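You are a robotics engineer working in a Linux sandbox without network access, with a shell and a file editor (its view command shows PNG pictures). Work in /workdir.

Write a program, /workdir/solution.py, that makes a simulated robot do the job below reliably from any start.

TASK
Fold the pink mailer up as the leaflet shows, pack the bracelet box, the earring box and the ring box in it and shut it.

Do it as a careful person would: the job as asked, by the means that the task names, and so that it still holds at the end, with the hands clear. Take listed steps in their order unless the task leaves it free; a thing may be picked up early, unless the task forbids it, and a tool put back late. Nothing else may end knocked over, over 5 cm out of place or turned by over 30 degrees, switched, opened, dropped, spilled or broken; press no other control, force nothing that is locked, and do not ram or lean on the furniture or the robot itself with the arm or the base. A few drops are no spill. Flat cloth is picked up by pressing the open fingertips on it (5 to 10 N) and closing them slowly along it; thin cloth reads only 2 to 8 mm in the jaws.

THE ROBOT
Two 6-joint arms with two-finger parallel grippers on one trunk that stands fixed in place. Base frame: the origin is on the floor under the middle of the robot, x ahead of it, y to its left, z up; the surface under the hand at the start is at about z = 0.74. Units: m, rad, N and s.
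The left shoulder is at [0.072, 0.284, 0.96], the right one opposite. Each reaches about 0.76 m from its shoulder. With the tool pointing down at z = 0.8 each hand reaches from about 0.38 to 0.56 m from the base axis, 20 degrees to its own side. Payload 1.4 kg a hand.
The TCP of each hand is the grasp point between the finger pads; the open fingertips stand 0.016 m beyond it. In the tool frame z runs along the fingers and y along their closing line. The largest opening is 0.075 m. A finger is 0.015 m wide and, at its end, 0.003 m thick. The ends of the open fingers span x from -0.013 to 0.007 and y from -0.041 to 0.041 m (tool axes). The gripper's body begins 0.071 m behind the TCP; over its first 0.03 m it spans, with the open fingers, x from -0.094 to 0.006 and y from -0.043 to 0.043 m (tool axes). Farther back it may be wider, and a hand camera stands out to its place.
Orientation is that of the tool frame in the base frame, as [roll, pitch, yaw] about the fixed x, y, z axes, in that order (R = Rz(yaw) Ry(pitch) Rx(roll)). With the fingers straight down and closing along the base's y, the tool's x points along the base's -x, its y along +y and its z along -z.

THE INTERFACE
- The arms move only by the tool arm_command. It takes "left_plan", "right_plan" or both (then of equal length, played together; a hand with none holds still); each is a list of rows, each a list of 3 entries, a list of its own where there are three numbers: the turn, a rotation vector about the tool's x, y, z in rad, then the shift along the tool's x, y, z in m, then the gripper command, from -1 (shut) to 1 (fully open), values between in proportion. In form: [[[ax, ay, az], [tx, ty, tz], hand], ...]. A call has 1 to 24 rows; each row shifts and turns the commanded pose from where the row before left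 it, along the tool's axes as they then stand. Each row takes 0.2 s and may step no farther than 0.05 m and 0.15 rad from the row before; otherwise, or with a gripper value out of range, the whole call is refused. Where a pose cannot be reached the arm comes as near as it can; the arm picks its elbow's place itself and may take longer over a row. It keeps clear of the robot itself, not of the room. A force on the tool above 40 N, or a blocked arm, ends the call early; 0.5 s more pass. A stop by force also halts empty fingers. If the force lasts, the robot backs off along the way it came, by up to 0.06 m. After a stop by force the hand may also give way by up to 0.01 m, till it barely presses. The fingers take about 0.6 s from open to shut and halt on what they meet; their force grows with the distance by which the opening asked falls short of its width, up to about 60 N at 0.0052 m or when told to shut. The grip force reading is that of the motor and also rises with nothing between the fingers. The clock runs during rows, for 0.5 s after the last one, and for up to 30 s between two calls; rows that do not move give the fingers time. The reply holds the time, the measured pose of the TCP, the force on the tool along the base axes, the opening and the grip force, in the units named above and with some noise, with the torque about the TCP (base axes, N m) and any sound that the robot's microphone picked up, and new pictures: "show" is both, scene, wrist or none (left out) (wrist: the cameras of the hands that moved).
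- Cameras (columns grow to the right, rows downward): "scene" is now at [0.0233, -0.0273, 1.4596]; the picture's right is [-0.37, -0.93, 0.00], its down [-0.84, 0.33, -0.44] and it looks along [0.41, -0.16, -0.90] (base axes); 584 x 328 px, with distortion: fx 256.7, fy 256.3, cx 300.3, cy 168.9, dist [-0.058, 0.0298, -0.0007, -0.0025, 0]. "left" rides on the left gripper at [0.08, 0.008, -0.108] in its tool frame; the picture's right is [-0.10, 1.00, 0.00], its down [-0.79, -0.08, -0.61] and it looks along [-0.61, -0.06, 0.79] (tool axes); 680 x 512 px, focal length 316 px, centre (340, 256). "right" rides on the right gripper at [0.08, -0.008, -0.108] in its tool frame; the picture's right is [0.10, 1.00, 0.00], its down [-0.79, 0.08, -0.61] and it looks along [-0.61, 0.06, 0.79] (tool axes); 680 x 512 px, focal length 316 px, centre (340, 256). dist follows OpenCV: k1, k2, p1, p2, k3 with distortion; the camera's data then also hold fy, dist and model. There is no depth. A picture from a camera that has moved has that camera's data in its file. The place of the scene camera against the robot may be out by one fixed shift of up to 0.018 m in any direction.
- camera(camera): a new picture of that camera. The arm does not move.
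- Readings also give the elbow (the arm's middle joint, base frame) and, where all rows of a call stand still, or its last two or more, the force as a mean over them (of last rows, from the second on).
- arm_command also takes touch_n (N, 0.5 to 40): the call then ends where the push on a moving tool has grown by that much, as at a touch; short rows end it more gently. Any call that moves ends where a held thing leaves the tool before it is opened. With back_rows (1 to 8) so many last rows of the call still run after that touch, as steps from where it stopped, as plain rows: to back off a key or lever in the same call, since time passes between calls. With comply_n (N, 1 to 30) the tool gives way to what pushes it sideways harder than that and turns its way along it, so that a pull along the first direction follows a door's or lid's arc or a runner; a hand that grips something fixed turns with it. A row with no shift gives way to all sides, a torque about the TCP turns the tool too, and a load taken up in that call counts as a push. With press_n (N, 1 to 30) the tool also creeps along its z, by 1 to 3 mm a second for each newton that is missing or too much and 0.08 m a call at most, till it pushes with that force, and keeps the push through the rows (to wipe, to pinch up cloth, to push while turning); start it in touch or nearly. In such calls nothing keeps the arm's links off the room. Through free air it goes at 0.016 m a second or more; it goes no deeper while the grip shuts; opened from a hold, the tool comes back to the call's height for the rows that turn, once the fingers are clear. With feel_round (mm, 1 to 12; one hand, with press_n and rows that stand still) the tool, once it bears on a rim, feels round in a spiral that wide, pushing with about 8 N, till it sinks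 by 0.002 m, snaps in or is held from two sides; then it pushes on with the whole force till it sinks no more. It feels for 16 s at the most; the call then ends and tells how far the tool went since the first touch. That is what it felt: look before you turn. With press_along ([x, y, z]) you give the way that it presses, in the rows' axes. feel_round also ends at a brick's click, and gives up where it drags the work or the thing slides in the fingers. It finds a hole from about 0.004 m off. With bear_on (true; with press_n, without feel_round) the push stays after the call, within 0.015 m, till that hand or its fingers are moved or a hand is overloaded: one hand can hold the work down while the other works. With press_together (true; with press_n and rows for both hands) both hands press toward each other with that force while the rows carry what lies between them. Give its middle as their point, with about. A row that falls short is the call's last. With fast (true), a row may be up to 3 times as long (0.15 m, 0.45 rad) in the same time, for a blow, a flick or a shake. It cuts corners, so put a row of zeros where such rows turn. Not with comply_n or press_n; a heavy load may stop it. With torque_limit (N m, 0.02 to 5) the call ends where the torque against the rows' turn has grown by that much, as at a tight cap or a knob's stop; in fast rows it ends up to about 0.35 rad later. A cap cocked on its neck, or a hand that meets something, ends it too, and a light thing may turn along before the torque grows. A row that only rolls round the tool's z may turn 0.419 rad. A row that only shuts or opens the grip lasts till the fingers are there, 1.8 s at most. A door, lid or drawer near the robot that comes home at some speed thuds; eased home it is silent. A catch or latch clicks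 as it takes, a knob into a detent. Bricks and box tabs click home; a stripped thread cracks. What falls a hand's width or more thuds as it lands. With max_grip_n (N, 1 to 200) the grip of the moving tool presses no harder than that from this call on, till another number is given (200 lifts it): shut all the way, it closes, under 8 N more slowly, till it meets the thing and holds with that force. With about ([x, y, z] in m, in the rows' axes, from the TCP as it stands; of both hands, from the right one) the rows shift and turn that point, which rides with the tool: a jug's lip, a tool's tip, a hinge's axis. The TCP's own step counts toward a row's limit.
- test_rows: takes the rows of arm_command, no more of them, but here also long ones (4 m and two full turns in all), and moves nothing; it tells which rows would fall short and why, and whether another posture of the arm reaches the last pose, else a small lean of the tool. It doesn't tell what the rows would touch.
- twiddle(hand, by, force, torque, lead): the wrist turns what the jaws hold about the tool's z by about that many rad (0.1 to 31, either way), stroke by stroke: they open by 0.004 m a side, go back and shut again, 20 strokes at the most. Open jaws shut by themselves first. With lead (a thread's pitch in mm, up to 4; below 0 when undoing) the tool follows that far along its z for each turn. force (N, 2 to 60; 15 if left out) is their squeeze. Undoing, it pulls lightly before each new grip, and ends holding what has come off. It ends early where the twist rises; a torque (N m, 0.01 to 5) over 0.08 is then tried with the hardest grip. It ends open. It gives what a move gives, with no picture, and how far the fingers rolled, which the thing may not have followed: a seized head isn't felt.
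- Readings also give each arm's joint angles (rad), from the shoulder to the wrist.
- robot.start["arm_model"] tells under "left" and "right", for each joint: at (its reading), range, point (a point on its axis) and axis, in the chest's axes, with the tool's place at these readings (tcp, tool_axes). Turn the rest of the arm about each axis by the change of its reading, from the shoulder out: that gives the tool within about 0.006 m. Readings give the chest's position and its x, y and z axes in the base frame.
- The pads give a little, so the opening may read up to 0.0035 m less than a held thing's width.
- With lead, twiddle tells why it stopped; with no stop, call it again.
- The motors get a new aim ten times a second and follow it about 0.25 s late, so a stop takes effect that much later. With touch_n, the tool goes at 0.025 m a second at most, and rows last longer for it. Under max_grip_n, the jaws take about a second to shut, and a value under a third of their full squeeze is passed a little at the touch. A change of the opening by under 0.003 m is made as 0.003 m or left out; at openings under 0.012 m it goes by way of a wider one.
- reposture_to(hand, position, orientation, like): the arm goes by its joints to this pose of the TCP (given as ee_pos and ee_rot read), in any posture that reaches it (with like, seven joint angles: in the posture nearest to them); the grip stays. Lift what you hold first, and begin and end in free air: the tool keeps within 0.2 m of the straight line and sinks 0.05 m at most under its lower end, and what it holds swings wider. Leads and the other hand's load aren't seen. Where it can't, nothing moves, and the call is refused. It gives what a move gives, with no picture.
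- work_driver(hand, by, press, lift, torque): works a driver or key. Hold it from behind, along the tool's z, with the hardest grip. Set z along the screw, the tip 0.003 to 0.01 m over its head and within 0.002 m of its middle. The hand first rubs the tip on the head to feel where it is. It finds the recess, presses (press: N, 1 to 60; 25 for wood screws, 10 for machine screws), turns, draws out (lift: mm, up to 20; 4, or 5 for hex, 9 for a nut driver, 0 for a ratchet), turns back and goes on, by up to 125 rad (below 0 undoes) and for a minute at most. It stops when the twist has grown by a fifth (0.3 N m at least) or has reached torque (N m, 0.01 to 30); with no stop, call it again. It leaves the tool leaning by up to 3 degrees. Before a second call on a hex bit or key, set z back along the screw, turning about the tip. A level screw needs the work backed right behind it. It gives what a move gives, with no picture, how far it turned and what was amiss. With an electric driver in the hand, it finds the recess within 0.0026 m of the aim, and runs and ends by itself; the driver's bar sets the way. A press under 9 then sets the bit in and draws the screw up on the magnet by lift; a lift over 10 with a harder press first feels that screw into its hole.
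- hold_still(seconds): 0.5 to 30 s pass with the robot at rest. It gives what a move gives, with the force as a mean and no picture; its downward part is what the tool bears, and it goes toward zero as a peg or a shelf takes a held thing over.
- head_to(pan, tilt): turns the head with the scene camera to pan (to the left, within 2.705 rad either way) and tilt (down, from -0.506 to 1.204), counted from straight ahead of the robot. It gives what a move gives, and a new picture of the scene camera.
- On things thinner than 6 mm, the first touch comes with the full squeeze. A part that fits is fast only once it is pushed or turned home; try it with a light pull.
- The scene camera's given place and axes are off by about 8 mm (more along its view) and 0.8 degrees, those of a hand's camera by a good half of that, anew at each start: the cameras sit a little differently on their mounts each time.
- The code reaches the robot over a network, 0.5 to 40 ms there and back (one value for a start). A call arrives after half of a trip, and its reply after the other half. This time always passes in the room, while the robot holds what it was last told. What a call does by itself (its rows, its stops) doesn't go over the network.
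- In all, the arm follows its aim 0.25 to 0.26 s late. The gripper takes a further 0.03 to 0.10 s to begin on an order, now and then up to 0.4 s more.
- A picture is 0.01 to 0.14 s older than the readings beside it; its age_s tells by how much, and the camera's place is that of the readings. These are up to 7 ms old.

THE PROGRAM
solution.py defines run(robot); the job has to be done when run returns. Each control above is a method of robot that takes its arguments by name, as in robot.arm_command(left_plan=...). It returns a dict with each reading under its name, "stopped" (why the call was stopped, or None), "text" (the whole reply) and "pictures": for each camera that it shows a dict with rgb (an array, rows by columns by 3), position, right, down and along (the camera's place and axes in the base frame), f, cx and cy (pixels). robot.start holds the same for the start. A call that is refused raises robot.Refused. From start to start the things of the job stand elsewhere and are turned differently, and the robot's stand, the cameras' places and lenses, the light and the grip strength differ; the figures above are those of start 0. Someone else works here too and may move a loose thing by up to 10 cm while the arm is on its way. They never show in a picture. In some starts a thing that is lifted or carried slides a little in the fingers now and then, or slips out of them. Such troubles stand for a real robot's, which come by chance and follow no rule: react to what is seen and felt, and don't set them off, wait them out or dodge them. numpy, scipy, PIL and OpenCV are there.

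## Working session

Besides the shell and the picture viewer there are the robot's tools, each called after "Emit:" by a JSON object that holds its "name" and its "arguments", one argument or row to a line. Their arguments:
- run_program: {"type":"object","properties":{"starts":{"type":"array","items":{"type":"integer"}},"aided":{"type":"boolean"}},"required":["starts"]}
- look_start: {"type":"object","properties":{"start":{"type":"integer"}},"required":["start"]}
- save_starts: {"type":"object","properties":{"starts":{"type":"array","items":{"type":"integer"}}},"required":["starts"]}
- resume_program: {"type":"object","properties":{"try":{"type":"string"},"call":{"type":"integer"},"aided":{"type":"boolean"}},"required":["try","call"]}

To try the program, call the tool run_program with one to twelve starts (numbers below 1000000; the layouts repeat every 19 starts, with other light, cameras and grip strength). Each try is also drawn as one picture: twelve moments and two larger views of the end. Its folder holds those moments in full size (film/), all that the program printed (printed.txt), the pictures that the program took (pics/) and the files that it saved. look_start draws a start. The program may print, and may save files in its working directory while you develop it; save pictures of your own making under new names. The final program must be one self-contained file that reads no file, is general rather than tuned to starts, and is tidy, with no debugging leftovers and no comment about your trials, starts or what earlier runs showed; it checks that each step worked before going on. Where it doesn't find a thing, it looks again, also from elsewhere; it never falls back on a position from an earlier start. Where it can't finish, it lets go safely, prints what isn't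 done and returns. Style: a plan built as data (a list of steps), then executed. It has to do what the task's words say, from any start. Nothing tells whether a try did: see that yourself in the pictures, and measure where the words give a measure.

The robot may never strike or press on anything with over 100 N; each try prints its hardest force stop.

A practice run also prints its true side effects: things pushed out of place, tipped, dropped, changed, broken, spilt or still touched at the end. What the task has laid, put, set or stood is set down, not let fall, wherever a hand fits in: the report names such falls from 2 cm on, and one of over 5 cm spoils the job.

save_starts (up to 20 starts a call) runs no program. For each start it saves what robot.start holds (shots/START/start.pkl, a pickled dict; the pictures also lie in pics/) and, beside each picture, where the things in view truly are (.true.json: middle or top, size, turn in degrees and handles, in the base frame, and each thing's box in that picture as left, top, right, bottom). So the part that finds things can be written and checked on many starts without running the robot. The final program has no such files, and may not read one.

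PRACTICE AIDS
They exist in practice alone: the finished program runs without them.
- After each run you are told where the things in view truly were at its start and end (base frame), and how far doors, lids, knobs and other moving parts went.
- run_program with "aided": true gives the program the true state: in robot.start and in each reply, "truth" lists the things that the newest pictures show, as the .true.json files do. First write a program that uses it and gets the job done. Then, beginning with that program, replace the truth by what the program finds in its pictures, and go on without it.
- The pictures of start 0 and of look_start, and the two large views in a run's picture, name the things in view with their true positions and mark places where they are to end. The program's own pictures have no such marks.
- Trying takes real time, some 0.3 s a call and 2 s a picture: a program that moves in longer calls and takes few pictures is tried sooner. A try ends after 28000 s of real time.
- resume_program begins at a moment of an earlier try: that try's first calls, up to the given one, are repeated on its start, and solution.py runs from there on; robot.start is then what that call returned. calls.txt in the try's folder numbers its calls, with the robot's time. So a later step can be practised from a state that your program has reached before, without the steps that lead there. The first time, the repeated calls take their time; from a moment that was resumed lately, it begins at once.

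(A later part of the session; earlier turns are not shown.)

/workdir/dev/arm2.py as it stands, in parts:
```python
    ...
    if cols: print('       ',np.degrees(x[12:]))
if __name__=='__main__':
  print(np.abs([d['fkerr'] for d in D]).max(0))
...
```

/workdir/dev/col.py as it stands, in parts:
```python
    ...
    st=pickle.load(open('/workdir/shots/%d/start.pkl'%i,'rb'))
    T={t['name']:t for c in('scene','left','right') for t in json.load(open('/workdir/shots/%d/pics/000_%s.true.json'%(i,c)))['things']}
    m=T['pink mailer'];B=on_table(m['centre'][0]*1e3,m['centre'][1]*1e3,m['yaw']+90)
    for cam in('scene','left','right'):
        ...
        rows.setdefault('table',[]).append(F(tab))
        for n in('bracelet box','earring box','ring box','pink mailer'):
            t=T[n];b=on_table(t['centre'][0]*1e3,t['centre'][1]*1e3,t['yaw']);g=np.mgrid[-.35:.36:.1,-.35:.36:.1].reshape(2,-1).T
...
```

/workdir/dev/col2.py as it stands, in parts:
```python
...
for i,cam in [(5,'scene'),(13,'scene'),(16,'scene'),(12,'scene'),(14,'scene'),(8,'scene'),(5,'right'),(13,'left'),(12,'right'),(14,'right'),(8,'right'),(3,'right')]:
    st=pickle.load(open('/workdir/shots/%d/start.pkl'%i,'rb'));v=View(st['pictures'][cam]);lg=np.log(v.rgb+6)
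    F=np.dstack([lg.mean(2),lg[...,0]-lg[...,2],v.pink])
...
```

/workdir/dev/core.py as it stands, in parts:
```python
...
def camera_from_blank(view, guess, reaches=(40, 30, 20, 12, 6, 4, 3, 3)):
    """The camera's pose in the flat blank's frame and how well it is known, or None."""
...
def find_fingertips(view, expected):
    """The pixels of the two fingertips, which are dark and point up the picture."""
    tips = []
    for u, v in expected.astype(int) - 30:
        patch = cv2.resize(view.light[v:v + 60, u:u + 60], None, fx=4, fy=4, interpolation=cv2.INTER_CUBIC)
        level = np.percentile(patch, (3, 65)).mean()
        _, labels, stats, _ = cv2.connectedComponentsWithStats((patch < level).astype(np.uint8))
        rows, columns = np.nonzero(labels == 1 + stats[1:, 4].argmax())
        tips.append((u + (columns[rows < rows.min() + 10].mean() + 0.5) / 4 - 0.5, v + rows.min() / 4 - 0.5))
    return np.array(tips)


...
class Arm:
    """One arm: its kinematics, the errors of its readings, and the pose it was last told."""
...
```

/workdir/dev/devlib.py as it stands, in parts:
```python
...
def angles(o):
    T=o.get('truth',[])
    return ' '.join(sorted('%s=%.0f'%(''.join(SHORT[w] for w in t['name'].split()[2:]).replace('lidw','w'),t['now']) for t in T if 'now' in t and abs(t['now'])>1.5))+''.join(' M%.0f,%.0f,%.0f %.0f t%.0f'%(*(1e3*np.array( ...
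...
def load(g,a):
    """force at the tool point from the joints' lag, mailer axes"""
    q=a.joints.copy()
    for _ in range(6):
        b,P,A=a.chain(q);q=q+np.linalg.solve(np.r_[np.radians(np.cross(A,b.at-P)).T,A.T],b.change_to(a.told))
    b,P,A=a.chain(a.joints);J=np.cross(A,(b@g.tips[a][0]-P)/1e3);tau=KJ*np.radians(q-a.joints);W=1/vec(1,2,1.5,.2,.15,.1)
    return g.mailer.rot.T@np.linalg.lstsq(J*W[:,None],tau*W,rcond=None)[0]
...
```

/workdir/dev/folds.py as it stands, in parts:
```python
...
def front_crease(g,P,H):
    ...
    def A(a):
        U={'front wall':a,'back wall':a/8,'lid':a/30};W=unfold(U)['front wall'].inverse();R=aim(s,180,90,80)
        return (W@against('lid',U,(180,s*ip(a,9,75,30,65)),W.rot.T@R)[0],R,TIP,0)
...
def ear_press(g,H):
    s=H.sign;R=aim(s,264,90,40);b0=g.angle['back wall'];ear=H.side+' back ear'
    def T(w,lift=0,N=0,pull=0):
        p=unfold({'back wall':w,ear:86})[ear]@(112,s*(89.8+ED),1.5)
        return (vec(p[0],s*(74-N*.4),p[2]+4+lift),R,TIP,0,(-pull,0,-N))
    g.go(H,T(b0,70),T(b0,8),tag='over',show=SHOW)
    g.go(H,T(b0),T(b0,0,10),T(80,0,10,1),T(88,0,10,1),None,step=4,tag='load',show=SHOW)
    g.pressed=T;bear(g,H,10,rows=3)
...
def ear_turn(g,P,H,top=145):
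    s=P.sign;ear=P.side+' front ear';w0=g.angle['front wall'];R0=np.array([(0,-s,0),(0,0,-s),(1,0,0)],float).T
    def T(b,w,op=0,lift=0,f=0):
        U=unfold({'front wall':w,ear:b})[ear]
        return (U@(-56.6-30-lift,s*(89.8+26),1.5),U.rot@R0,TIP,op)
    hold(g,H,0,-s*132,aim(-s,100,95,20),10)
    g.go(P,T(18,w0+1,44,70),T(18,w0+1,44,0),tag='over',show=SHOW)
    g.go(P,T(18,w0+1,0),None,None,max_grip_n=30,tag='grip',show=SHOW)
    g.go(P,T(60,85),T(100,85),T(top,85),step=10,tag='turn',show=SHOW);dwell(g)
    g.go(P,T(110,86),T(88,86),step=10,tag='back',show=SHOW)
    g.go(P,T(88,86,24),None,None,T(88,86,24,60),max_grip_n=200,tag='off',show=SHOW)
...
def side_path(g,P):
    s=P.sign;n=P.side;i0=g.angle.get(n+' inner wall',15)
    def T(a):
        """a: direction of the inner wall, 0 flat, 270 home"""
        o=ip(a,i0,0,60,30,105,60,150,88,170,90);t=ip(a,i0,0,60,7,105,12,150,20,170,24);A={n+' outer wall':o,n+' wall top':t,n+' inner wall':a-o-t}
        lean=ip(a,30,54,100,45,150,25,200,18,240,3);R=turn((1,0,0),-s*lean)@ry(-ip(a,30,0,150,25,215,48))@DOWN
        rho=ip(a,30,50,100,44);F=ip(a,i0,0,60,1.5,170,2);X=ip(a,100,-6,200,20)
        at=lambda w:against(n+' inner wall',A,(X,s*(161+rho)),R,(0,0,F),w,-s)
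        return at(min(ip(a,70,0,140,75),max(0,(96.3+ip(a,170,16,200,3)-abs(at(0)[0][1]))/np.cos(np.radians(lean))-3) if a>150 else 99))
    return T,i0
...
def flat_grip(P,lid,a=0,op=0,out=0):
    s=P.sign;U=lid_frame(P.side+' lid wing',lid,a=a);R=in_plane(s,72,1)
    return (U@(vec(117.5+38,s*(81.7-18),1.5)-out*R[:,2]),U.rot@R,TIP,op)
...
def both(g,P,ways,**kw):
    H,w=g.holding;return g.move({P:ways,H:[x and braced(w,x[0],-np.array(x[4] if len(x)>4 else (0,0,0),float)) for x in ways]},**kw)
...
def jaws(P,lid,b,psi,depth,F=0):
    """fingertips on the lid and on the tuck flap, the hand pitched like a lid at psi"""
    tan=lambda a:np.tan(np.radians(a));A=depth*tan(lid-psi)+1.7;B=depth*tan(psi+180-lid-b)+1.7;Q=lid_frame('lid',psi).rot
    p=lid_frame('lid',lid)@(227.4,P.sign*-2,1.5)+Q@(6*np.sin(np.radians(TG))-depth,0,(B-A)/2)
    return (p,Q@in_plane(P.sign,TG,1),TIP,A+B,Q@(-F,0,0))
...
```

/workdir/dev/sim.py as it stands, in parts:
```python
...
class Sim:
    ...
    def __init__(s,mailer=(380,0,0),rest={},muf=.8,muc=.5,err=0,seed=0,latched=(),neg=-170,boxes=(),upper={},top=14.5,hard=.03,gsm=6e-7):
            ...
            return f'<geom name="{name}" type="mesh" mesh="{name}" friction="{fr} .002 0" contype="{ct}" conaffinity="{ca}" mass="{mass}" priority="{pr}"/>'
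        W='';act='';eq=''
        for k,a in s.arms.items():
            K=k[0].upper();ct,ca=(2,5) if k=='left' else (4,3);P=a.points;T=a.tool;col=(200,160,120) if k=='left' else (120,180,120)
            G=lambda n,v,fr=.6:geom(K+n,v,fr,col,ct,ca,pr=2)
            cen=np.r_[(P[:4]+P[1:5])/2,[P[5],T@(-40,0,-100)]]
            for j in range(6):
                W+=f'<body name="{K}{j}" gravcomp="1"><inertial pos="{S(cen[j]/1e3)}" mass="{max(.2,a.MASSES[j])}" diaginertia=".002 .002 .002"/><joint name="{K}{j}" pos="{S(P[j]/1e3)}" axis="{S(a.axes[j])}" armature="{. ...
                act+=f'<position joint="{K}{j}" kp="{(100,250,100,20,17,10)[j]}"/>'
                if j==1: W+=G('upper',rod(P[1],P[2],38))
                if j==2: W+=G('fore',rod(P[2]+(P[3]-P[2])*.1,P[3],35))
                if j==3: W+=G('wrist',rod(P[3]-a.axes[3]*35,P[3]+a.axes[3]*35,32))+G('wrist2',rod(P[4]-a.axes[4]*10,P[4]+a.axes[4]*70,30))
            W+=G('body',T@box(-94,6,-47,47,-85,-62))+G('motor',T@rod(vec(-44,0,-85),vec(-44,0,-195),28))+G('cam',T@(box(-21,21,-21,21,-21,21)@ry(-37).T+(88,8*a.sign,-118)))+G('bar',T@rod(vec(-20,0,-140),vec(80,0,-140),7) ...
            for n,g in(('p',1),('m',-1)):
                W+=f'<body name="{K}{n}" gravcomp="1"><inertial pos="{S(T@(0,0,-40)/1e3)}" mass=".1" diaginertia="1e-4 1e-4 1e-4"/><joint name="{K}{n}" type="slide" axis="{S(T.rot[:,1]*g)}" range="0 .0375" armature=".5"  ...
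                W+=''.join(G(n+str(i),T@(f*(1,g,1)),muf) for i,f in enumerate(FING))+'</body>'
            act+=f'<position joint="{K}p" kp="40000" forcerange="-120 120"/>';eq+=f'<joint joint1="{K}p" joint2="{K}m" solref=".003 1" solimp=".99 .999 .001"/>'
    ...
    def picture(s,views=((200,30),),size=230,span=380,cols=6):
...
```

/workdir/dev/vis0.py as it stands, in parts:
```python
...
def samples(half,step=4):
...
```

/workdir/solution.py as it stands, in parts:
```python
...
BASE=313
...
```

View /tmp/a.png

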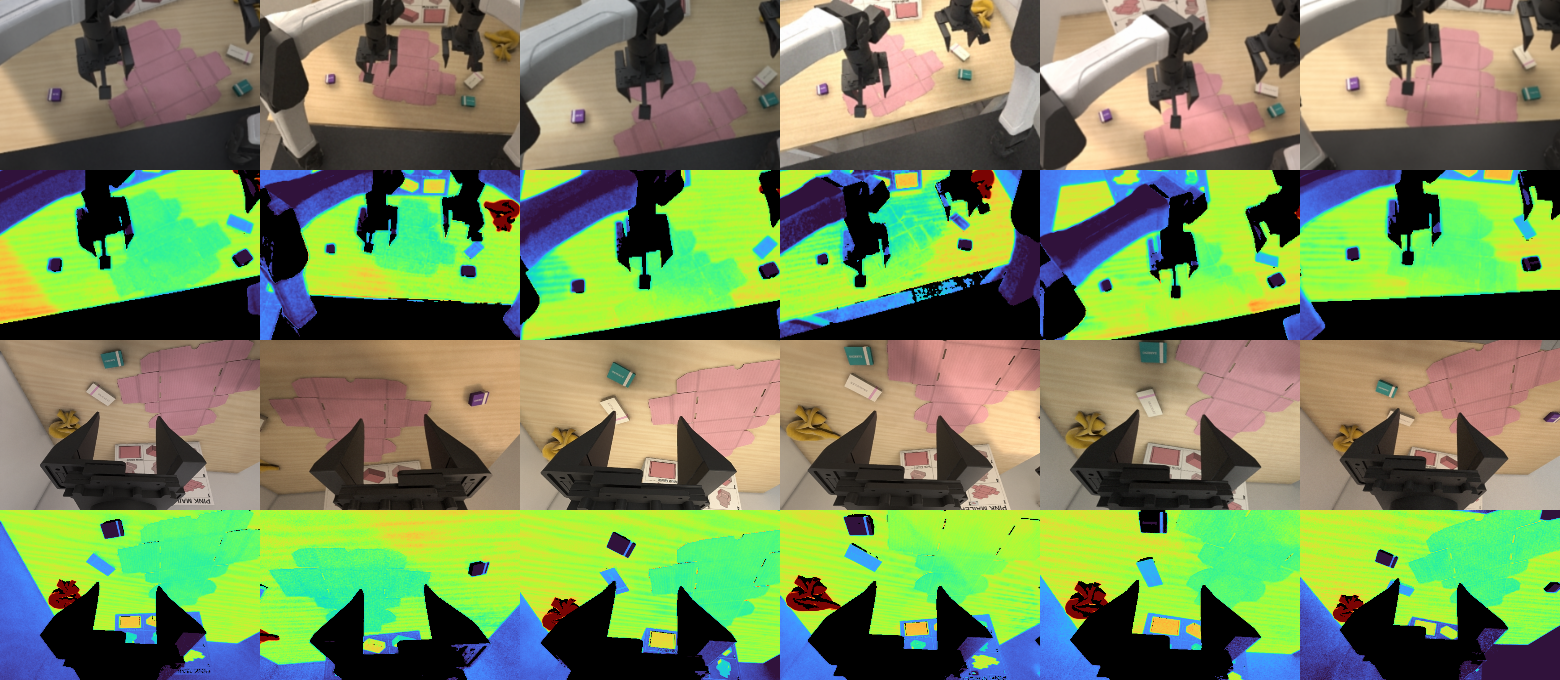

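```bash
mkdir -p /workdir/src; cd /workdir/src; cat > a_geometry.py <<'E'
"""Fold the pink mailer, pack the three jewellery boxes in it and shut it.

Lengths are in mm, angles in degrees and forces in N. In the mailer's frame x points
from the front wall to the lid, y to the left and z up from the table.
"""
import re
from collections import namedtuple
from functools import partial

import cv2
import numpy as np
from scipy.optimize import least_squares
from scipy.spatial.transform import Rotation

TABLE = 740.0
CARD = 3.0
UP = np.array([0.0, 0.0, 1.0])
DOWN = np.diag([-1.0, 1.0, -1.0])
SIDES = {'left': 1, 'right': -1}


class Trouble(Exception):
    """A step could not be finished."""


# ---------------------------------------------------------------- geometry

def vec(*values):
    return np.array(values, float)


def unit(v):
    return v / (np.linalg.norm(v, axis=-1, keepdims=True) + 1e-12)


def sin(degrees):
    return np.sin(np.radians(degrees))


def cos(degrees):
    return np.cos(np.radians(degrees))


def tan(degrees):
    return np.tan(np.radians(degrees))


def ramp(x, table):
    """The value at x of the broken line through a table {x: value}."""
    return float(np.interp(x, list(table), list(table.values())))


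def series(first, last, step):
    """Evenly spaced values after first, up to last."""
    return np.linspace(first, last, max(1, round(abs(last - first) / step)) + 1)[1:]


def turn(axis, degrees):
    """Rotation matrix about a unit axis."""
    x, y, z = axis
    k = np.array([[0, -z, y], [z, 0, -x], [-y, x, 0]], float)
    return np.eye(3) + sin(degrees) * k + (1 - cos(degrees)) * k @ k


rx, ry, rz = (partial(turn, axis) for axis in np.eye(3))


def exp_rot(v):
    """Rotation matrix of a rotation vector."""
    return turn(unit(v), np.linalg.norm(v))


def log_rot(rot):
    """Rotation vector of a rotation matrix."""
    return np.degrees(Rotation.from_matrix(rot).as_rotvec())


class Pose:
    """A rigid frame: its origin and its axes."""

    def __init__(self, at=(0, 0, 0), rot=np.eye(3)):
        self.at, self.rot = np.array(at, float), rot

    def __matmul__(self, other):
        if isinstance(other, Pose):
            return Pose(self.at + self.rot @ other.at, self.rot @ other.rot)
        return np.asarray(other, float) @ self.rot.T + self.at

    @property
    def yaw(self):
        return np.degrees(np.arctan2(self.rot[1, 0], self.rot[0, 0]))

    def inverse(self):
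        return Pose(-self.rot.T @ self.at, self.rot.T)

    def nudged(self, change):
        return Pose(self.at + change[:3], exp_rot(change[3:]) @ self.rot)

    def change_to(self, other):
        return np.r_[other.at - self.at, log_rot(other.rot @ self.rot.T)]

    def near(self, other, distance, angle):
        change = self.change_to(other)
        return np.linalg.norm(change[:3]) <= distance and np.linalg.norm(change[3:]) <= angle


def on_table(x, y, yaw):
    return Pose((x, y, TABLE), rz(yaw))


E
cat > b_vision.py <<'E'
# ---------------------------------------------------------------- pictures

ANY = (-9, -8, 8, 9)
COLOURS = {  # soft ranges of lightness, warmth and pinkness, counted from the table's
    'table': ((-1.0, -0.7, 8, 9), (-0.22, -0.12, 0.35, 0.5), (-0.25, -0.15, 0.12, 0.22)),
    'mailer': (ANY, (-0.38, -0.22, 8, 9), (0.1, 0.36, 8, 9)),
    'bracelet box': ((-0.35, -0.15, 8, 9), (-0.42, -0.3, -0.14, -0.05), (-0.2, -0.1, 0.2, 0.3)),
    'earring box': (ANY, (-9, -8, -0.65, -0.3), (-9, -8, -0.4, -0.15)),
    'ring box': (ANY, (-9, -8, -0.3, -0.15), (0.2, 0.5, 8, 9))}
CELL = 2.5
MAP = np.moveaxis(np.mgrid[100:800:CELL, -640:640:CELL, TABLE:TABLE + 1], 0, -1)[:, :, 0]


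def given_pose(picture):
    axes = np.c_[picture['right'], picture['down'], picture['along']]
    return Pose(1000 * np.array(picture['position']), Rotation.from_matrix(axes).as_matrix())


def sample(image, pixels):
    """An image's values at a two-dimensional array of pixels; NaN outside it."""
    pixels = np.clip(pixels, -9, 9999).astype(np.float32)
    return cv2.remap(image, pixels[..., 0], pixels[..., 1], cv2.INTER_LINEAR, borderValue=np.nan)


class View:
    """A picture, the pose of its camera and how far that pose may be off (mm, degrees)."""

    def __init__(self, picture, pose, doubt):
        self.pose, self.doubt = pose, np.repeat(doubt, 3)
        self.focal = vec(picture['f'], picture.get('fy', picture['f']))
        self.centre = vec(picture['cx'], picture['cy']) - 0.5
        self.dist = np.array(picture.get('dist', np.zeros(5)), float)
        blurred = cv2.GaussianBlur(np.asarray(picture['rgb'], np.float32), (0, 0), 0.6)
        red, green, blue = cv2.split(np.log(blurred + 6))
        tones = (red + green + blue) / 3, red - blue, red + blue - 2 * green
        spots = self.project(MAP[64:200:3, 76:436:3])
        light, warm, pink = samples = np.array([sample(tone, spots) for tone in tones])
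        wood = (light > 4.2) & (warm > 0.1) & (pink < 0.1)
        table = np.median(samples[:, wood], 1) if wood.sum() > 30 else (5.0, 0.35, -0.09)
        self.tones = [tone - np.float32(level) for tone, level in zip(tones, table)]
        self.likeness = {}

    def like(self, name):
        """How much each pixel has the colour of a thing, from 0 to 1."""
        if name not in self.likeness:
            parts = [np.interp(tone, span, (0, 1, 1, 0)) for tone, span in zip(self.tones, COLOURS[name])]
            self.likeness[name] = np.prod(parts, 0).astype(np.float32)
        return self.likeness[name]

    def project(self, points, pose=None):
        pose = pose or self.pose
        seen = (points - pose.at) @ pose.rot
        x, y = np.moveaxis(seen[..., :2] / np.maximum(seen[..., 2:], 1.0), -1, 0)
        k1, k2, p1, p2, k3 = self.dist
        r = np.minimum(x * x + y * y, 3.0)
        s = 1 + k1 * r + k2 * r ** 2 + k3 * r ** 3
        return self.centre + self.focal * np.stack([x * s + 2 * p1 * x * y + p2 * (r + 2 * x * x),
                                                    y * s + 2 * p2 * x * y + p1 * (r + 2 * y * y)], -1)

    def from_above(self, image, height=0.0):
        """An image of this view laid out on the map, at a height above the table."""
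        return np.nan_to_num(sample(image, self.project(MAP + height * UP)))

    def pixels(self, length, at):
        """How many pixels a length at some place spans."""
        return max(2, round(length * self.focal[0] / np.linalg.norm(at - self.pose.at)))

    def fingertips(self, expected):
        """The pixels of the two fingertips, which are dark and point up the picture."""
        tips = []
        for u, v in expected.astype(int) - 30:
            patch = cv2.resize(np.exp(self.tones[0][v:v + 60, u:u + 60]), None, fx=4, fy=4,
                               interpolation=cv2.INTER_CUBIC)
            dark = patch < np.percentile(patch, (3, 65)).mean()
            _, labels, stats, _ = cv2.connectedComponentsWithStats(dark.astype(np.uint8))
            rows, columns = np.nonzero(labels == 1 + stats[1:, cv2.CC_STAT_AREA].argmax())
            tips.append((u + (columns[rows < rows.min() + 10].mean() + 0.5) / 4 - 0.5, v + rows.min() / 4 - 0.5))
        return np.array(tips)


# ---------------------------------------------------------------- things made of panels

Panel = namedtuple('Panel', 'parent crease way outline')
Edges = namedtuple('Edges', 'points pixels normals owners open spans')


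def sheet(x0, x1, y0, y1):
    return [(x0, y0), (x1, y0), (x1, y1), (x0, y1)]


def mirrored(half):
    return half + [(x, -y) for x, y in half[::-1]]


def mailer_panels():
    """Each panel's parent, a point of its crease, the way it points and its outline, all when flat."""
    ear = [(59.3, 89.8), (114.7, 89.8), (112.7, 117), (99, 141.5), (62, 141.5), (59.3, 138.5)]
    wing = [(120, 81.7), (219.7, 81.7), (201.6, 133.3), (165.8, 133.2), (153.6, 126.1), (140.4, 116.5),
            (129.3, 105.7), (122.2, 94.4)]
    tuck = [(227.4, 77), (261.3, 77), (270.6, 73.6), (277.1, 67.7), (281.1, 58.6)]
    inner = [(53.7, 161), (50.7, 218.8), (40, 218.8), (39, 221.5), (19, 221.5), (18, 218.8)]
    panels = {'base': Panel(None, (0, 0), (1, 0), sheet(-56.6, 56.6, -93.3, 93.3)),
              'front wall': Panel('base', (-56.6, 0), (-1, 0), sheet(-116.8, -56.6, -89.8, 89.8)),
              'back wall': Panel('base', (56.6, 0), (1, 0), sheet(56.6, 117.5, -89.8, 89.8)),
              'lid': Panel('back wall', (117.5, 0), (1, 0), sheet(117.5, 227.4, -81.7, 81.7)),
              'tuck flap': Panel('lid', (227.4, 0), (1, 0), mirrored(tuck))}
    for side, s in SIDES.items():
        for name, parent, (x0, y0), outline in (
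                ('front ear', 'front wall', (-87, 89.8), [(-x, y) for x, y in ear]),
                ('back ear', 'back wall', (87, 89.8), ear),
                ('lid wing', 'lid', (170, 81.7), wing),
                ('outer wall', 'base', (0, 93.3), sheet(-57.4, 57.4, 93.3, 154.3)),
                ('wall top', f'{side} outer wall', (0, 154.3), sheet(-53.7, 53.7, 154.3, 161)),
                ('inner wall', f'{side} wall top', (0, 161), inner + [(-x, y) for x, y in inner[::-1]])):
            panels[f'{side} {name}'] = Panel(parent, (x0, s * y0), (0, s), [(x, s * y) for x, y in outline])
    return panels


def box_panels(length, width, height):
    x, y = length / 2, width / 2
    return {'top': Panel(None, (0, 0), (1, 0), sheet(-x, x, -y, y)),
            'far': Panel('top', (x, 0), (1, 0), sheet(x, x + height, -y, y)),
            'near': Panel('top', (-x, 0), (-1, 0), sheet(-x - height, -x, -y, y)),
            'left': Panel('top', (0, y), (0, 1), sheet(-x, x, y, y + height)),
            'right': Panel('top', (0, -y), (0, -1), sheet(-x, x, -y - height, -y))}


class Thing:
    """Flat panels joined by creases: where they lie, how they are folded, and how to see both."""

    RASTER = 320

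    def __init__(self, name, panels, level, thickness, angle=0.0):
        self.name, self.panels, self.level, self.thickness = name, panels, level, thickness
        self.names = list(panels)
        self.pose, self.angles = None, dict.fromkeys(self.names[1:], angle)
        self.labels = np.full((2 * self.RASTER, 2 * self.RASTER), -1, np.int16)
        self.carries = np.eye(len(panels), dtype=bool)
        rim = []
        for index, panel in enumerate(panels.values()):
            outline = np.array(panel.outline, float)
            cv2.fillPoly(self.labels, [np.rint(outline + self.RASTER).astype(np.int32)], index)
            if panel.parent:
                self.carries[:, index] |= self.carries[:, self.names.index(panel.parent)]
            for a, b in zip(outline, np.roll(outline, -1, 0)):
                normal = unit(b - a)[::-1] * (1, -1)
                normal *= np.sign(normal @ (a - outline.mean(0)))
                count = round(np.linalg.norm(b - a) / 5)
                rim += [(*(a + (b - a) * (i + 0.5) / count), level, *normal, 0, index) for i in range(count)]
        rim = np.array(rim)
        self.rim, self.outward, self.owners = rim[:, :3], rim[:, 3:6], rim[:, 6].astype(int)

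    def hinge(self, name):
        """A point of a panel's crease and the crease's axis, when flat."""
        (x, y), (dx, dy) = self.panels[name].crease, self.panels[name].way
        return vec(x, y, self.level), vec(dy, -dx, 0)

    def unfold(self, angles, pose=Pose()):
        """Each panel's pose for these crease angles."""
        poses = {}
        for name, panel in self.panels.items():
            point, axis = self.hinge(name)
            rot = turn(axis, angles.get(name, 0.0))
            poses[name] = poses.get(panel.parent, pose) @ Pose(point - rot @ point, rot)
        return poses

    def outlines(self, pose):
        return [frame @ [(x, y, self.level) for x, y in self.panels[name].outline]
                for name, frame in self.unfold(self.angles, pose).items()]

    def search(self, view, radius=np.inf, yaws=None):
        """Put the thing where its silhouette best covers its colour; gives the fit, from 0 to 1."""
        own = view.like(self.name)
        ground = view.like('table') if self.name == 'mailer' else np.maximum(view.like('table'), view.like('mailer'))
        image = view.from_above(own - ground * (1 - own), self.level)
        centre = self.pose.at if self.pose else vec(380, 0, TABLE)
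        allowed = np.linalg.norm(MAP - centre, axis=2) <= radius
        eye, fits = view.pose.at, []
        for yaw in np.arange(-90, 90, 6) if yaws is None else self.pose.yaw + yaws:
            shadows = [(eye + (corners - eye) * (eye[2] - TABLE - self.level) / (eye[2] - corners[:, 2:]) - centre)
                       [:, 1::-1] / CELL for corners in self.outlines(Pose(centre, rz(yaw)))]
            half = int(min(150, np.abs(np.concatenate(shadows)).max())) + 8
            inside = np.zeros((2 * half + 1, 2 * half + 1), np.uint8)
            for shadow in shadows:
                cv2.fillPoly(inside, [np.rint(shadow + half).astype(np.int32)], 1)
            ring = cv2.dilate(inside, np.ones((11, 11))) - inside
            within, around = (cv2.filter2D(image, -1, np.float32(mask / mask.sum()), borderType=cv2.BORDER_CONSTANT)
                              for mask in (inside, ring))
            fit = np.maximum(within, 0) * np.maximum(-around, 0) * allowed
            fits.append((fit.max(), *MAP.reshape(-1, 3)[fit.argmax()][:2], yaw))
        fit, *place = max(fits)
        if fit > 0:
            self.pose = on_table(*place)
        return fit

    def edges(self, view, frames):
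        """The points of the panels' rims that should show as edges in a view."""
        rots, origins = np.array([f.rot for f in frames]), np.array([f.at for f in frames])
        eyes = ((view.pose.at - origins)[:, None] @ rots)[:, 0]
        faces = self.level + np.sign(eyes[:, 2] - self.level) * self.thickness / 2

        def placed(points):
            return (rots[self.owners] @ points[..., None])[..., 0] + origins[self.owners]

        def first_hit(points):
            rays = (points - view.pose.at) @ rots
            depths = (faces - eyes[:, 2])[:, None] / (rays[..., 2] + 1e-9)
            hits = eyes[:, None, :2] + depths[..., None] * rays[..., :2]
            cells = np.clip(np.rint(hits) + self.RASTER, 0, 2 * self.RASTER - 1).astype(int)
            met = (self.labels[cells[..., 1], cells[..., 0]] == np.arange(len(frames))[:, None]) & (depths > 0)
            return np.where(met.any(0), np.where(met, depths, np.inf).argmin(0), -1)

        rim = np.c_[self.rim[:, :2], faces[self.owners]]
        points, inner = placed(rim), placed(rim - 2 * self.outward)
        behind, axes = first_hit(placed(rim + 6 * self.outward)), rots[:, :, 2]
        shown = ((first_hit(inner) == self.owners)
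                 & (np.abs((unit(points - view.pose.at) * axes[self.owners]).sum(1)) > 0.15)
                 & ((behind < 0) | (np.abs((axes[behind] * axes[self.owners]).sum(1)) < 0.8)))
        pixels = view.project(points)
        along = view.project(placed(rim + np.cross(self.outward, UP))) - pixels
        normals = unit(along[:, ::-1] * (1, -1))
        normals *= np.sign(((pixels - view.project(inner)) * normals).sum(1))[:, None]
        spans = np.minimum(1, np.linalg.norm(along, axis=1))
        return Edges(*(values[shown] for values in (points, pixels, normals, self.owners, behind < 0, spans)))

    def contrast(self, view, edges, reach):
        """How strong an edge shows at each offset within reach, and whether the place is in sight."""
        spots = edges.pixels[:, None] + np.arange(-reach - 6, reach + 7)[:, None] * edges.normals[:, None]
        own, table, light = (sample(image, spots) for image in (view.like(self.name), view.like('table'), view.tones[0]))

        def mean(values, first, last):
            return np.mean([values[:, 6 + j:7 + j + 2 * reach] for j in range(first, last + 1)], 0)

        inside = mean(own, -4, -2)
        fall = (mean(own, -2, -1) - mean(own, 1, 2)) * np.clip(2 * (inside - mean(own, 4, 6)), 0, 1) / 0.6
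        shade = np.abs(mean(light, -2, -1) - mean(light, 1, 2)) * inside / 0.2
        covered = (mean(light, 4, 6) < -0.9) & (mean(own, 4, 6) < 0.5)
        strength = np.where(edges.open[:, None], fall, shade) * ~covered
        return np.nan_to_num(strength), np.maximum(inside, mean(table, -4, -2))[:, reach] > 0.5

    def agreement(self, views, below=None, slack=2.5):
        """How many edge points, of all panels or of those that a crease carries, show and how many don't."""
        frames, shown, missing = list(self.unfold(self.angles, self.pose).values()), 0.0, 0.0
        for view in views:
            edges = self.edges(view, frames)
            if len(edges.points):
                strength, in_sight = self.contrast(view, edges, view.pixels(slack, self.pose.at))
                weights = edges.spans * in_sight * self.carries[self.names.index(below) if below else 0][edges.owners]
                match = np.clip(strength.max(1), 0, 1)
                shown, missing = shown + weights @ match, missing + weights @ (1 - match)
        return shown, missing

    def scan(self, views, name, angles):
        """Set one crease to that of these angles at which its panels' edges show best."""
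        scores = []
        for self.angles[name] in angles:
            scores.append(np.subtract(*self.agreement(views, name, slack=4)))
        self.angles[name] = angles[np.argmax(scores)]

    def refine(self, views, reaches, doubts=None, place_doubt=(20, 20, 8)):
        """Fit the place, the creases in doubt and the views' poses to the edges; gives the covariance."""
        doubts = doubts or {}
        spreads = np.r_[place_doubt, list(doubts.values()), np.ravel([view.doubt for view in views])]
        first_view, total = 3 + len(doubts), np.zeros(len(spreads))
        for reach in reaches:
            frames = self.unfold(self.angles, self.pose)
            slopes, gaps, scales = [np.zeros((0, len(spreads)))], [[]], [[]]
            for number, view in enumerate(views):
                edges, span = self.edges(view, list(frames.values())), view.pixels(reach, self.pose.at) + 1
                if not len(edges.points):
                    continue
                found, offsets = strongest(self.contrast(view, edges, span)[0])
                points = edges.points
                pull = np.stack([((view.project(points + step) - edges.pixels) * edges.normals).sum(1)
                                 for step in np.eye(3)], 1)
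                slope = np.zeros((len(points), len(spreads)))
                slope[:, :3] = np.c_[pull[:, :2], np.radians(np.cross(points - self.pose.at, pull)[:, 2])]
                for column, name in enumerate(doubts, 3):
                    point, axis = self.hinge(name)
                    swing = np.cross(points - frames[name] @ point, pull) @ frames[name].rot @ axis
                    slope[:, column] = np.radians(swing) * self.carries[self.names.index(name)][edges.owners]
                column = first_view + 6 * number
                slope[:, column:column + 6] = -np.c_[pull, np.radians(np.cross(points - view.pose.at, pull))]
                slopes.append(slope[found])
                gaps.append(offsets[found])
                scales.append((np.where(edges.open, 1.0, 0.3) * edges.spans, np.full(len(points), max(0.7, span / 4)))
                              @ np.array(1) if False else np.c_[np.where(edges.open, 1.0, 0.3) * edges.spans,
                                                                np.full(len(points), max(0.7, span / 4))][found])
            slope, gap, scale = np.concatenate(slopes), np.concatenate(gaps), np.concatenate([np.zeros((0, 2))] + scales[1:])
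            step = np.zeros(len(spreads))
            for loose in (4, 2, 1, 1, 1):
                weights = scale[:, 0] / ((loose * scale[:, 1]) ** 2 + (gap - slope @ step) ** 2)
                covariance = np.linalg.inv(slope.T * weights @ slope + np.diag(spreads ** -2.0))
                step = covariance @ (slope.T @ (weights * gap) - total / spreads ** 2)
            total += step
            self.pose = self.pose.nudged(vec(*step[:2], 0, 0, 0, step[2]))
            for name, change in zip(doubts, step[3:]):
                self.angles[name] += change
            for view, change in zip(views, step[first_view:].reshape(-1, 6)):
                view.pose = view.pose.nudged(change)
        return covariance


def strongest(strength):
    """For each row of edge strengths: whether it has a peak, and the peak's offset from the middle."""
    reach, rows = strength.shape[1] // 2, np.arange(len(strength))
    offsets = np.arange(-reach, reach + 1)
    best = (strength / (1 + (offsets / reach) ** 2 / 2)).argmax(1)
    a, b, c = (strength[rows, np.clip(best, 1, 2 * reach - 1) + j] for j in (-1, 0, 1))
    fraction = np.clip(0.5 * (a - c) / np.minimum(a - 2 * b + c, -1e-6), -0.7, 0.7)
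    return (b > 0.4) & (np.abs(offsets[best]) < reach), offsets[best] + fraction


E
python3 - <<'E'
import re
s=open('/workdir/src/b_vision.py').read()
a=s.index("            slopes, gaps, scales = [np.zeros");b=s.index("            total += step")
new='''            rows = [np.zeros((0, len(spreads) + 3))]
            for number, view in enumerate(views):
                edges, span = self.edges(view, list(frames.values())), view.pixels(reach, self.pose.at) + 1
                points = edges.points
                if not len(points):
                    continue
                found, offsets = strongest(self.contrast(view, edges, span)[0])
                pull = np.stack([((view.project(points + step) - edges.pixels) * edges.normals).sum(1)
                                 for step in np.eye(3)], 1)
                slope = np.zeros((len(points), len(spreads)))
                slope[:, :3] = np.c_[pull[:, :2], np.radians(np.cross(points - self.pose.at, pull)[:, 2])]
                for column, name in enumerate(doubts, 3):
                    point, axis = self.hinge(name)
                    swing = np.cross(points - frames[name] @ point, pull) @ frames[name].rot @ axis
                    slope[:, column] = np.radians(swing) * self.carries[self.names.index(name)][edges.owners]
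                column = first_view + 6 * number
                slope[:, column:column + 6] = -np.c_[pull, np.radians(np.cross(points - view.pose.at, pull))]
                trust = np.where(edges.open, 1.0, 0.3) * edges.spans
                rows.append(np.c_[offsets, trust, np.full(len(points), max(0.7, span / 4)), slope][found])
            rows = np.concatenate(rows)
            (gaps, trust, noise), slope, step = rows[:, :3].T, rows[:, 3:], np.zeros(len(spreads))
            for loose in (4, 2, 1, 1, 1):
                weights = trust / ((loose * noise) ** 2 + (gaps - slope @ step) ** 2)
                covariance = np.linalg.inv(slope.T * weights @ slope + np.diag(spreads ** -2.0))
                step = covariance @ (slope.T @ (weights * gaps) - total / spreads ** 2)
'''
open('/workdir/src/b_vision.py','w').write(s[:a]+new+s[b:])
E
cd /workdir/dev; cat > v1.py <<'E'
import pickle,json,time
exec(open('/workdir/src/a_geometry.py').read()+open('/workdir/src/b_vision.py').read())
np.set_printoptions(precision=1,suppress=True,linewidth=200)
SZ={'bracelet box':(90,45,18),'earring box':(55,40,18),'ring box':(40,40,20)}
def mk():
    return Thing('mailer',mailer_panels(),1.5,3),{n:Thing(n,box_panels(*s),s[2],0,-90.) for n,s in SZ.items()}
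def err(p,q,sym=360):
    d=q.change_to(p);return '%.1f,%.1f,%.1f'%(d[0],d[1],(d[5]+sym/2)%sym-sym/2)
if __name__=='__main__':
  for i in range(19):
    st=pickle.load(open('/workdir/shots/%d/start.pkl'%i,'rb'));t0=time.time()
    T={t['name']:t for c in('scene','left','right') for t in json.load(open('/workdir/shots/%d/pics/000_%s.true.json'%(i,c)))['things']}
    m=T['pink mailer'];B=on_table(m['centre'][0]*1e3,m['centre'][1]*1e3,m['yaw']+90)
    M,boxes=mk();P=st['pictures']['scene'];v=View(P,given_pose(P),(.01,.01));f=M.search(v);M.refine([v],(15,8,4,3))
    line='%d M %.2f %s'%(i,f,err(M.pose,B))
    v.pose=B@M.pose.inverse()@v.pose;M.pose=B;v.doubt=np.repeat((15,1.),3);M.refine([v],(6,3,3),place_doubt=(.01,)*3);s,mi=M.agreement([v]);line+=' ag %.2f'%(s/(s+mi))
    v.doubt=np.repeat((.01,.01),3)
    for n,b in boxes.items():
        t=T[n];G=on_table(t['centre'][0]*1e3,t['centre'][1]*1e3,t['yaw']);f=b.search(v);b.refine([v],(10,5,3));line+=' | %s %.2f %s'%(n[0],f,err(b.pose,G,90 if n[0]=='r' else 180))
    print(line,'%.1fs'%(time.time()-t0))
E
python3 v1.py
```

```text
0 M 0.47 -7.4,4.8,-0.9 ag 0.83 | b 0.20 401.2,193.0,59.6 | e 0.43 0.1,-0.5,-0.1 | r 0.35 5.0,-11.0,-5.5 2.6s
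1 M 0.54 -5.6,-10.0,0.5 ag 0.91 | b 0.46 -1.3,-2.0,0.4 | e 0.51 1.3,1.0,-1.0 | r 0.38 4.6,-2.5,-4.3 2.6s
2 M 0.46 -0.2,0.3,0.2 ag 0.93 | b 0.17 2.5,2.1,-2.5 | e 0.24 0.4,1.7,1.7 | r 0.27 0.4,-12.6,3.2 2.3s
3 M 0.17 4.4,-5.8,-0.0 ag 0.89 | b 0.23 -304.8,59.2,31.6 | e 0.47 3.5,2.5,-0.1 | r 0.45 5.4,-5.2,12.9 2.4s
4 M 0.30 10.3,9.1,-0.5 ag 0.87 | b 0.02 274.0,242.4,62.3 | e 0.50 4.6,1.5,-4.6 | r 0.44 -7.8,-13.3,10.0 2.1s
5 M 0.40 7.7,11.1,-0.5 ag 0.93 | b 0.52 1.9,1.8,-0.3 | e 0.45 1.2,-1.7,3.1 | r 0.48 -0.7,0.3,-2.1 2.3s
6 M 0.37 9.0,2.4,0.4 ag 0.94 | b 0.41 4.4,-0.3,-2.5 | e 0.39 3.9,4.6,-7.4 | r 0.48 0.0,-10.9,0.7 2.2s
7 M 0.64 3.6,-3.2,0.2 ag 0.93 | b 0.47 5.7,0.2,2.4 | e 0.50 3.4,3.1,-2.3 | r 0.44 -2.0,-11.6,-7.2 2.1s
8 M 0.43 -3.2,-11.8,0.0 ag 0.83 | b 0.45 2.4,0.6,-1.6 | e 0.45 -0.6,2.2,-0.8 | r 0.40 1.6,2.6,4.9 2.2s
9 M 0.60 -15.7,-18.6,0.0 ag 0.95 | b 0.39 4.5,-0.1,-2.6 | e 0.47 -0.4,0.9,4.4 | r 0.40 -1.6,2.1,-3.8 2.6s
10 M 0.35 4.7,17.3,0.1 ag 0.91 | b 0.11 10.8,-3.8,7.0 | e 0.48 3.4,1.6,-1.8 | r 0.41 -1.8,-10.4,3.6 2.6s
11 M 0.28 9.0,-0.5,-0.8 ag 0.93 | b 0.30 -1.5,1.8,-0.2 | e 0.41 1.3,1.4,-0.7 | r 0.52 1.2,-13.1,-13.2 2.3s
12 M 0.32 -11.9,11.6,-0.1 ag 0.96 | b 0.65 3.2,-3.2,2.2 | e 0.43 3.8,0.2,0.2 | r 0.42 4.4,3.2,8.4 2.4s
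13 M 0.60 -7.4,-21.8,0.7 ag 0.90 | b 0.53 4.0,-4.9,-1.7 | e 0.50 1.9,3.5,-3.4 | r 0.38 6.9,-12.7,0.1 2.5s
14 M 0.34 -2.8,1.4,-0.3 ag 0.93 | b 0.45 0.3,-0.1,-1.9 | e 0.41 -1.4,-1.4,5.4 | r 0.31 0.7,0.8,-1.4 2.4s
15 M 0.55 4.8,-10.7,-0.6 ag 0.91 | b 0.29 306.8,205.7,10.8 | e 0.49 5.3,3.0,-2.1 | r 0.37 -2.8,-12.0,-6.6 2.3s
16 M 0.28 3.2,4.5,-0.3 ag 0.94 | b 0.51 -0.2,2.3,-0.1 | e 0.47 0.1,-1.6,3.1 | r 0.39 1.0,-5.5,22.5 2.4s
17 M 0.55 -3.4,-8.1,-0.7 ag 0.94 | b 0.57 4.4,-0.5,-1.7 | e 0.43 1.5,-1.5,4.5 | r 0.38 4.6,-10.2,-6.1 2.2s
18 M 0.32 10.2,17.4,0.5 ag 0.89 | b 0.20 -298.4,642.1,48.5 | e 0.50 -1.4,-1.7,3.5 | r 0.26 5.6,-2.4,-8.4 2.3s
```

```bash
cd /workdir/dev; cat > v2.py <<'E'
from v1 import *
ims=[]
for i in (0,1,2,7,12,13,15,18):
    st=pickle.load(open('/workdir/shots/%d/start.pkl'%i,'rb'));t0=time.time()
    T={t['name']:t for c in('scene','left','right') for t in json.load(open('/workdir/shots/%d/pics/000_%s.true.json'%(i,c)))['things']}
    m=T['pink mailer'];B=on_table(m['centre'][0]*1e3,m['centre'][1]*1e3,m['yaw']+90);col=[];line=str(i)
    for cam,names in(('left',['ring box']),('right',['earring box','bracelet box'])):
        M,boxes=mk();P=st['pictures'][cam];v=View(P,given_pose(P),(.01,.01));M.pose=B;f=M.search(v,90,np.arange(-9,10,3.))
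        v.pose=B@M.pose.inverse()@v.pose;M.pose=B;v.doubt=np.repeat((30,6.),3);M.refine([v],(25,15,8,5,3,2,2),place_doubt=(.01,)*3);s,mi=M.agreement([v]);line+=' %s ag %.2f/%d'%(cam,s/(s+mi),s)
        v.doubt=np.repeat((.01,.01),3)
        for n in names:
            b=boxes[n];t=T[n];G=on_table(t['centre'][0]*1e3,t['centre'][1]*1e3,t['yaw']);b.pose=G;f=b.search(v,100);b.refine([v],(10,5,3,2));line+=' | %s %.2f %s'%(n[0],f,err(b.pose,G,90 if n[0]=='r' else 180))
            u=v.project(G@(0,0,10)).astype(int);im=cv2.copyMakeBorder(P['rgb'][...,::-1].copy(),300,300,300,300,0);im=cv2.resize(im[u[1]+250:u[1]+350,u[0]+250:u[0]+350],(200,200),interpolation=cv2.INTER_CUBIC)
            e=b.edges(v,list(b.unfold(b.angles,b.pose).values()))
            for p in e.pixels: cv2.circle(im,tuple(((p-u+50.5)*2).astype(int)),1,(0,255,0),-1)
            col.append(im)
    ims.append(np.vstack(col));print(line)
cv2.imwrite('/tmp/a.png',np.hstack(ims))
E
python3 v2.py
```

```text
0 left ag 0.94/183 | r 0.49 -2.1,-2.0,0.0 right ag 0.95/207 | e 0.55 -0.3,2.7,0.6 | b 0.27 6.5,5.1,0.5
1 left ag 0.96/206 | r 0.45 1.2,-2.2,4.4 right ag 0.93/206 | e 0.56 -3.0,2.2,-0.4 | b 0.49 -1.8,1.1,-0.2
2 left ag 0.97/184 | r 0.50 3.9,-0.5,-18.7 right ag 0.93/192 | e 0.55 0.8,2.2,-0.0 | b 0.02 39.2,-11.2,82.0
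7 left ag 0.98/183 | r 0.56 -1.2,-1.8,-0.5 right ag 0.94/171 | e 0.61 1.8,2.8,0.6 | b 0.51 1.7,2.3,-0.3
12 left ag 0.93/193 | r 0.52 0.3,-1.4,3.0 right ag 0.96/142 | e 0.59 -0.5,2.6,-0.2 | b 0.31 -0.8,2.4,-0.9
13 left ag 0.95/217 | r 0.48 1.4,-3.5,-0.8 right ag 0.97/225 | e 0.58 -1.2,3.6,-0.2 | b 0.61 -1.1,2.2,-0.8
15 left ag 0.91/197 | r 0.51 -2.4,-1.1,-4.0 right ag 0.95/133 | e 0.63 2.3,2.7,-0.2 | b 0.44 11.4,0.1,0.4
18 left ag 0.96/175 | r 0.22 5.3,-5.1,14.4 right ag 0.90/203 | e 0.56 -3.2,1.8,1.1 | b 0.00 7.8,0.0,-0.3
```

View /tmp/a.png

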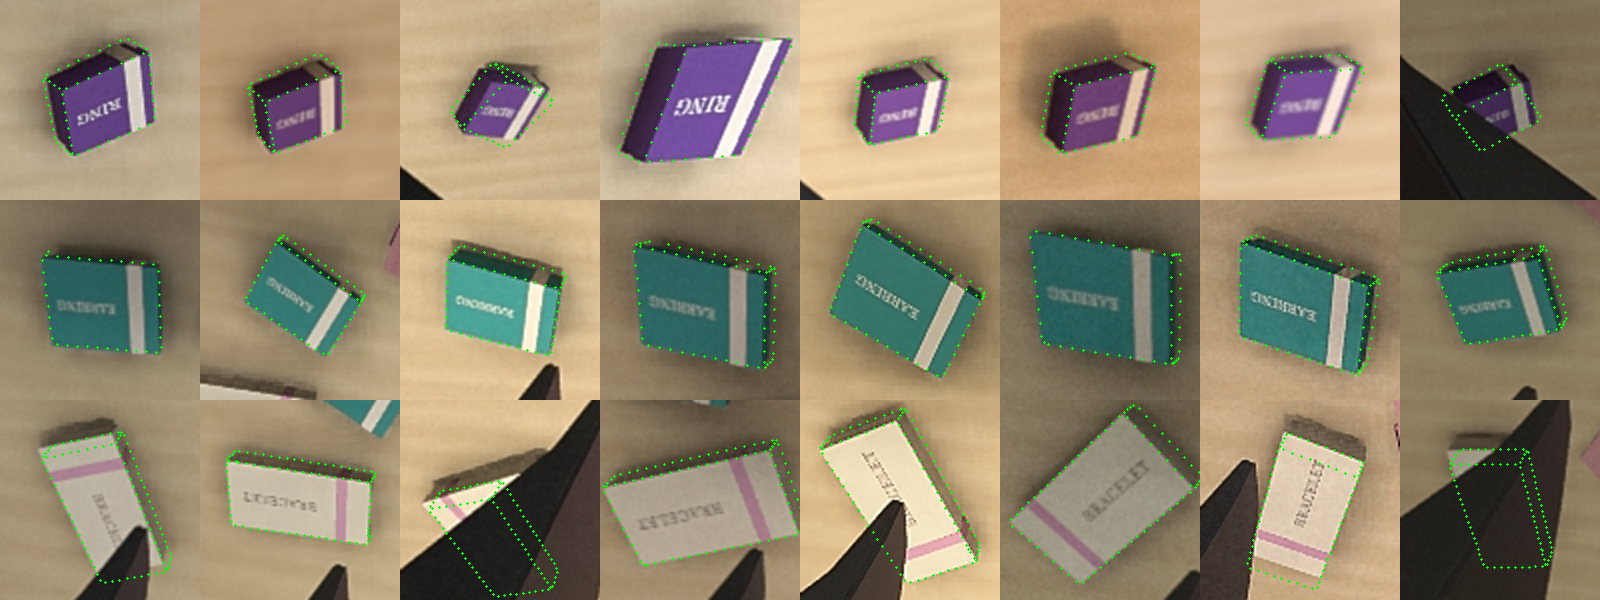

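```bash
cd /workdir/src; python3 - <<'E'
s=open('b_vision.py').read()
s=s.replace('''    def refine(self, views, reaches''','''    def settle(self, views):
        """Shift and turn the thing a little to where its edges show best."""
        start, scores = self.pose, []
        shifts = list(product(range(-12, 13, 3), range(-12, 13, 3), [0], [0], [0], (-8, 0, 8)))
        for shift in shifts:
            self.pose = start.nudged(vec(*shift))
            scores.append(np.subtract(*self.agreement(views, slack=1.5)))
        self.pose = start.nudged(vec(*shifts[np.argmax(scores)]))

    def refine(self, views, reaches''')
open('b_vision.py','w').write(s)
s=open('a_geometry.py').read()
s=s.replace("from functools import partial\n","from functools import partial\nfrom itertools import product\n")
open('a_geometry.py','w').write(s)
E
cd ../dev; sed -i 's/b.refine(\[v\],(10,5,3,2))/b.settle([v]);b.refine([v],(3,2,2))/' v2.py; time python3 v2.py
cat > v3.py <<'E'
from v1 import *
import glob,re,sys
import core
def load(run):
    d=sorted(glob.glob('/workdir/runs/'+run+'*'))[-1];base=int(re.search(r'^BASE=(\d+)',open(d+'/solution.py').read(),re.M).group(1))
    log=pickle.load(open(d+'/log.pkl','rb'));fs=[(f[:-5],json.load(open(f))) for f in sorted(glob.glob(d+'/pics/*.json')) if 'true' not in f];out={}
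    for i,l in enumerate(log):
        l['files']={}
        for c,m in l['cams'].items():
            for f,j in fs:
                if f.endswith(c) and np.allclose(j['position'],m['position'],atol=1e-5) and j.get('age_s')==m.get('age_s'): l['files'][c]=f;fs.remove((f,j));break
        out[base+i+1]=l
    return out
def revive(d):
    a=core.Arm.__new__(core.Arm);a.__dict__={k:(core.Pose(**v) if isinstance(v,dict) else v) for k,v in d.items()};return a
if __name__=='__main__':
  for r in range(9,67):
    try: L=load('%03d'%r)
    except Exception as e: continue
    ks=[k for k,l in L.items() if len(l['files'])==3]
    if ks: print(r,ks)
E
python3 v3.py
```

```text
0 left ag 0.94/183 | r 0.49 -2.1,-2.0,0.5 right ag 0.95/207 | e 0.55 -0.3,2.7,0.7 | b 0.27 0.8,3.1,0.4
1 left ag 0.96/206 | r 0.45 1.3,-2.2,2.8 right ag 0.93/206 | e 0.56 -2.1,1.8,2.1 | b 0.49 -1.8,1.1,-0.2
2 left ag 0.97/184 | r 0.50 3.8,-0.9,-13.6 right ag 0.93/192 | e 0.55 0.8,2.2,-0.1 | b 0.02 39.5,-13.4,78.2
7 left ag 0.98/183 | r 0.56 -1.2,-1.8,-0.4 right ag 0.94/171 | e 0.61 1.6,2.8,0.4 | b 0.51 1.7,2.3,-0.3
12 left ag 0.93/193 | r 0.52 0.6,-1.6,1.2 right ag 0.96/142 | e 0.59 -0.5,2.6,-0.0 | b 0.31 -0.9,2.8,-0.0
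13 left ag 0.95/217 | r 0.48 1.4,-3.5,-0.7 right ag 0.97/225 | e 0.58 -1.2,3.7,-0.2 | b 0.61 -1.1,2.2,-0.8
15 left ag 0.91/197 | r 0.51 -2.5,-1.2,-3.1 right ag 0.95/133 | e 0.63 2.3,2.7,-0.3 | b 0.44 0.9,2.8,0.4
18 left ag 0.96/175 | r 0.22 8.3,-7.5,18.7 right ag 0.90/203 | e 0.56 -1.0,2.4,-3.1 | b 0.00 -2.8,-1.4,-2.9
43 [250]
45 [260]
46 [269]
58 [286]
59 [289]
61 [296]
62 [335]
63 [342]
64 [334]
66 [342]
real	0m20.424s
user	0m20.374s
sys	0m0.139s
```

```bash
cd /workdir/dev; cat > v4.py <<'E'
from v1 import *
import core
D=[];E={}
for i in range(19):
    st=pickle.load(open('/workdir/shots/%d/start.pkl'%i,'rb'))
    T={t['name']:t for c in('scene','left','right') for t in json.load(open('/workdir/shots/%d/pics/000_%s.true.json'%(i,c)))['things']}
    m=T['pink mailer'];B=on_table(m['centre'][0]*1e3,m['centre'][1]*1e3,m['yaw']+90)
    for cam,n in(('left','ring box'),('right','earring box')):
        M,boxes=mk();P=st['pictures'][cam];v=View(P,given_pose(P),(.01,.01));M.pose=B;f=M.search(v,90,np.arange(-9,10,3.))
        v.pose=B@M.pose.inverse()@v.pose;M.pose=B;v.doubt=np.repeat((30,6.),3);M.refine([v],(25,15,8,5,3,2,2),place_doubt=(.01,)*3)
        q=B.inverse()@v.pose;f=core.camera_from_blank(core.View(P),core.Pose(q.at,q.rot),(4,3,3))
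        if not f: continue
        old=B@Pose(f[0].at,f[0].rot);D.append(old.change_to(v.pose));v.doubt[:]=.01
        for k,pose in(('new',v.pose),('old',old)):
            v.pose=pose;b=boxes[n];t=T[n];G=on_table(t['centre'][0]*1e3,t['centre'][1]*1e3,t['yaw']);b.pose=G;b.refine([v],(4,3,2));E.setdefault((k,n),[]).append((b.pose.at-G.at)[:2])
print(np.median(D,0),np.std(D,0))
for k,e in E.items(): print(k,np.median(e,0),np.std(e,0))
E
python3 v4.py
```

```text
[-0.1  0.   0.1 -0.  -0.  -0. ] [0.3 7.5 2.2 0.8 0.1 0.5]
('new', 'ring box') [-1.1 -1.8] [1.6 0.8]
('old', 'ring box') [-1.  -1.8] [1.5 1.1]
('new', 'earring box') [-0.1  2.6] [1.3 0.6]
('old', 'earring box') [-0.2  2.8] [1.4 0.7]
```

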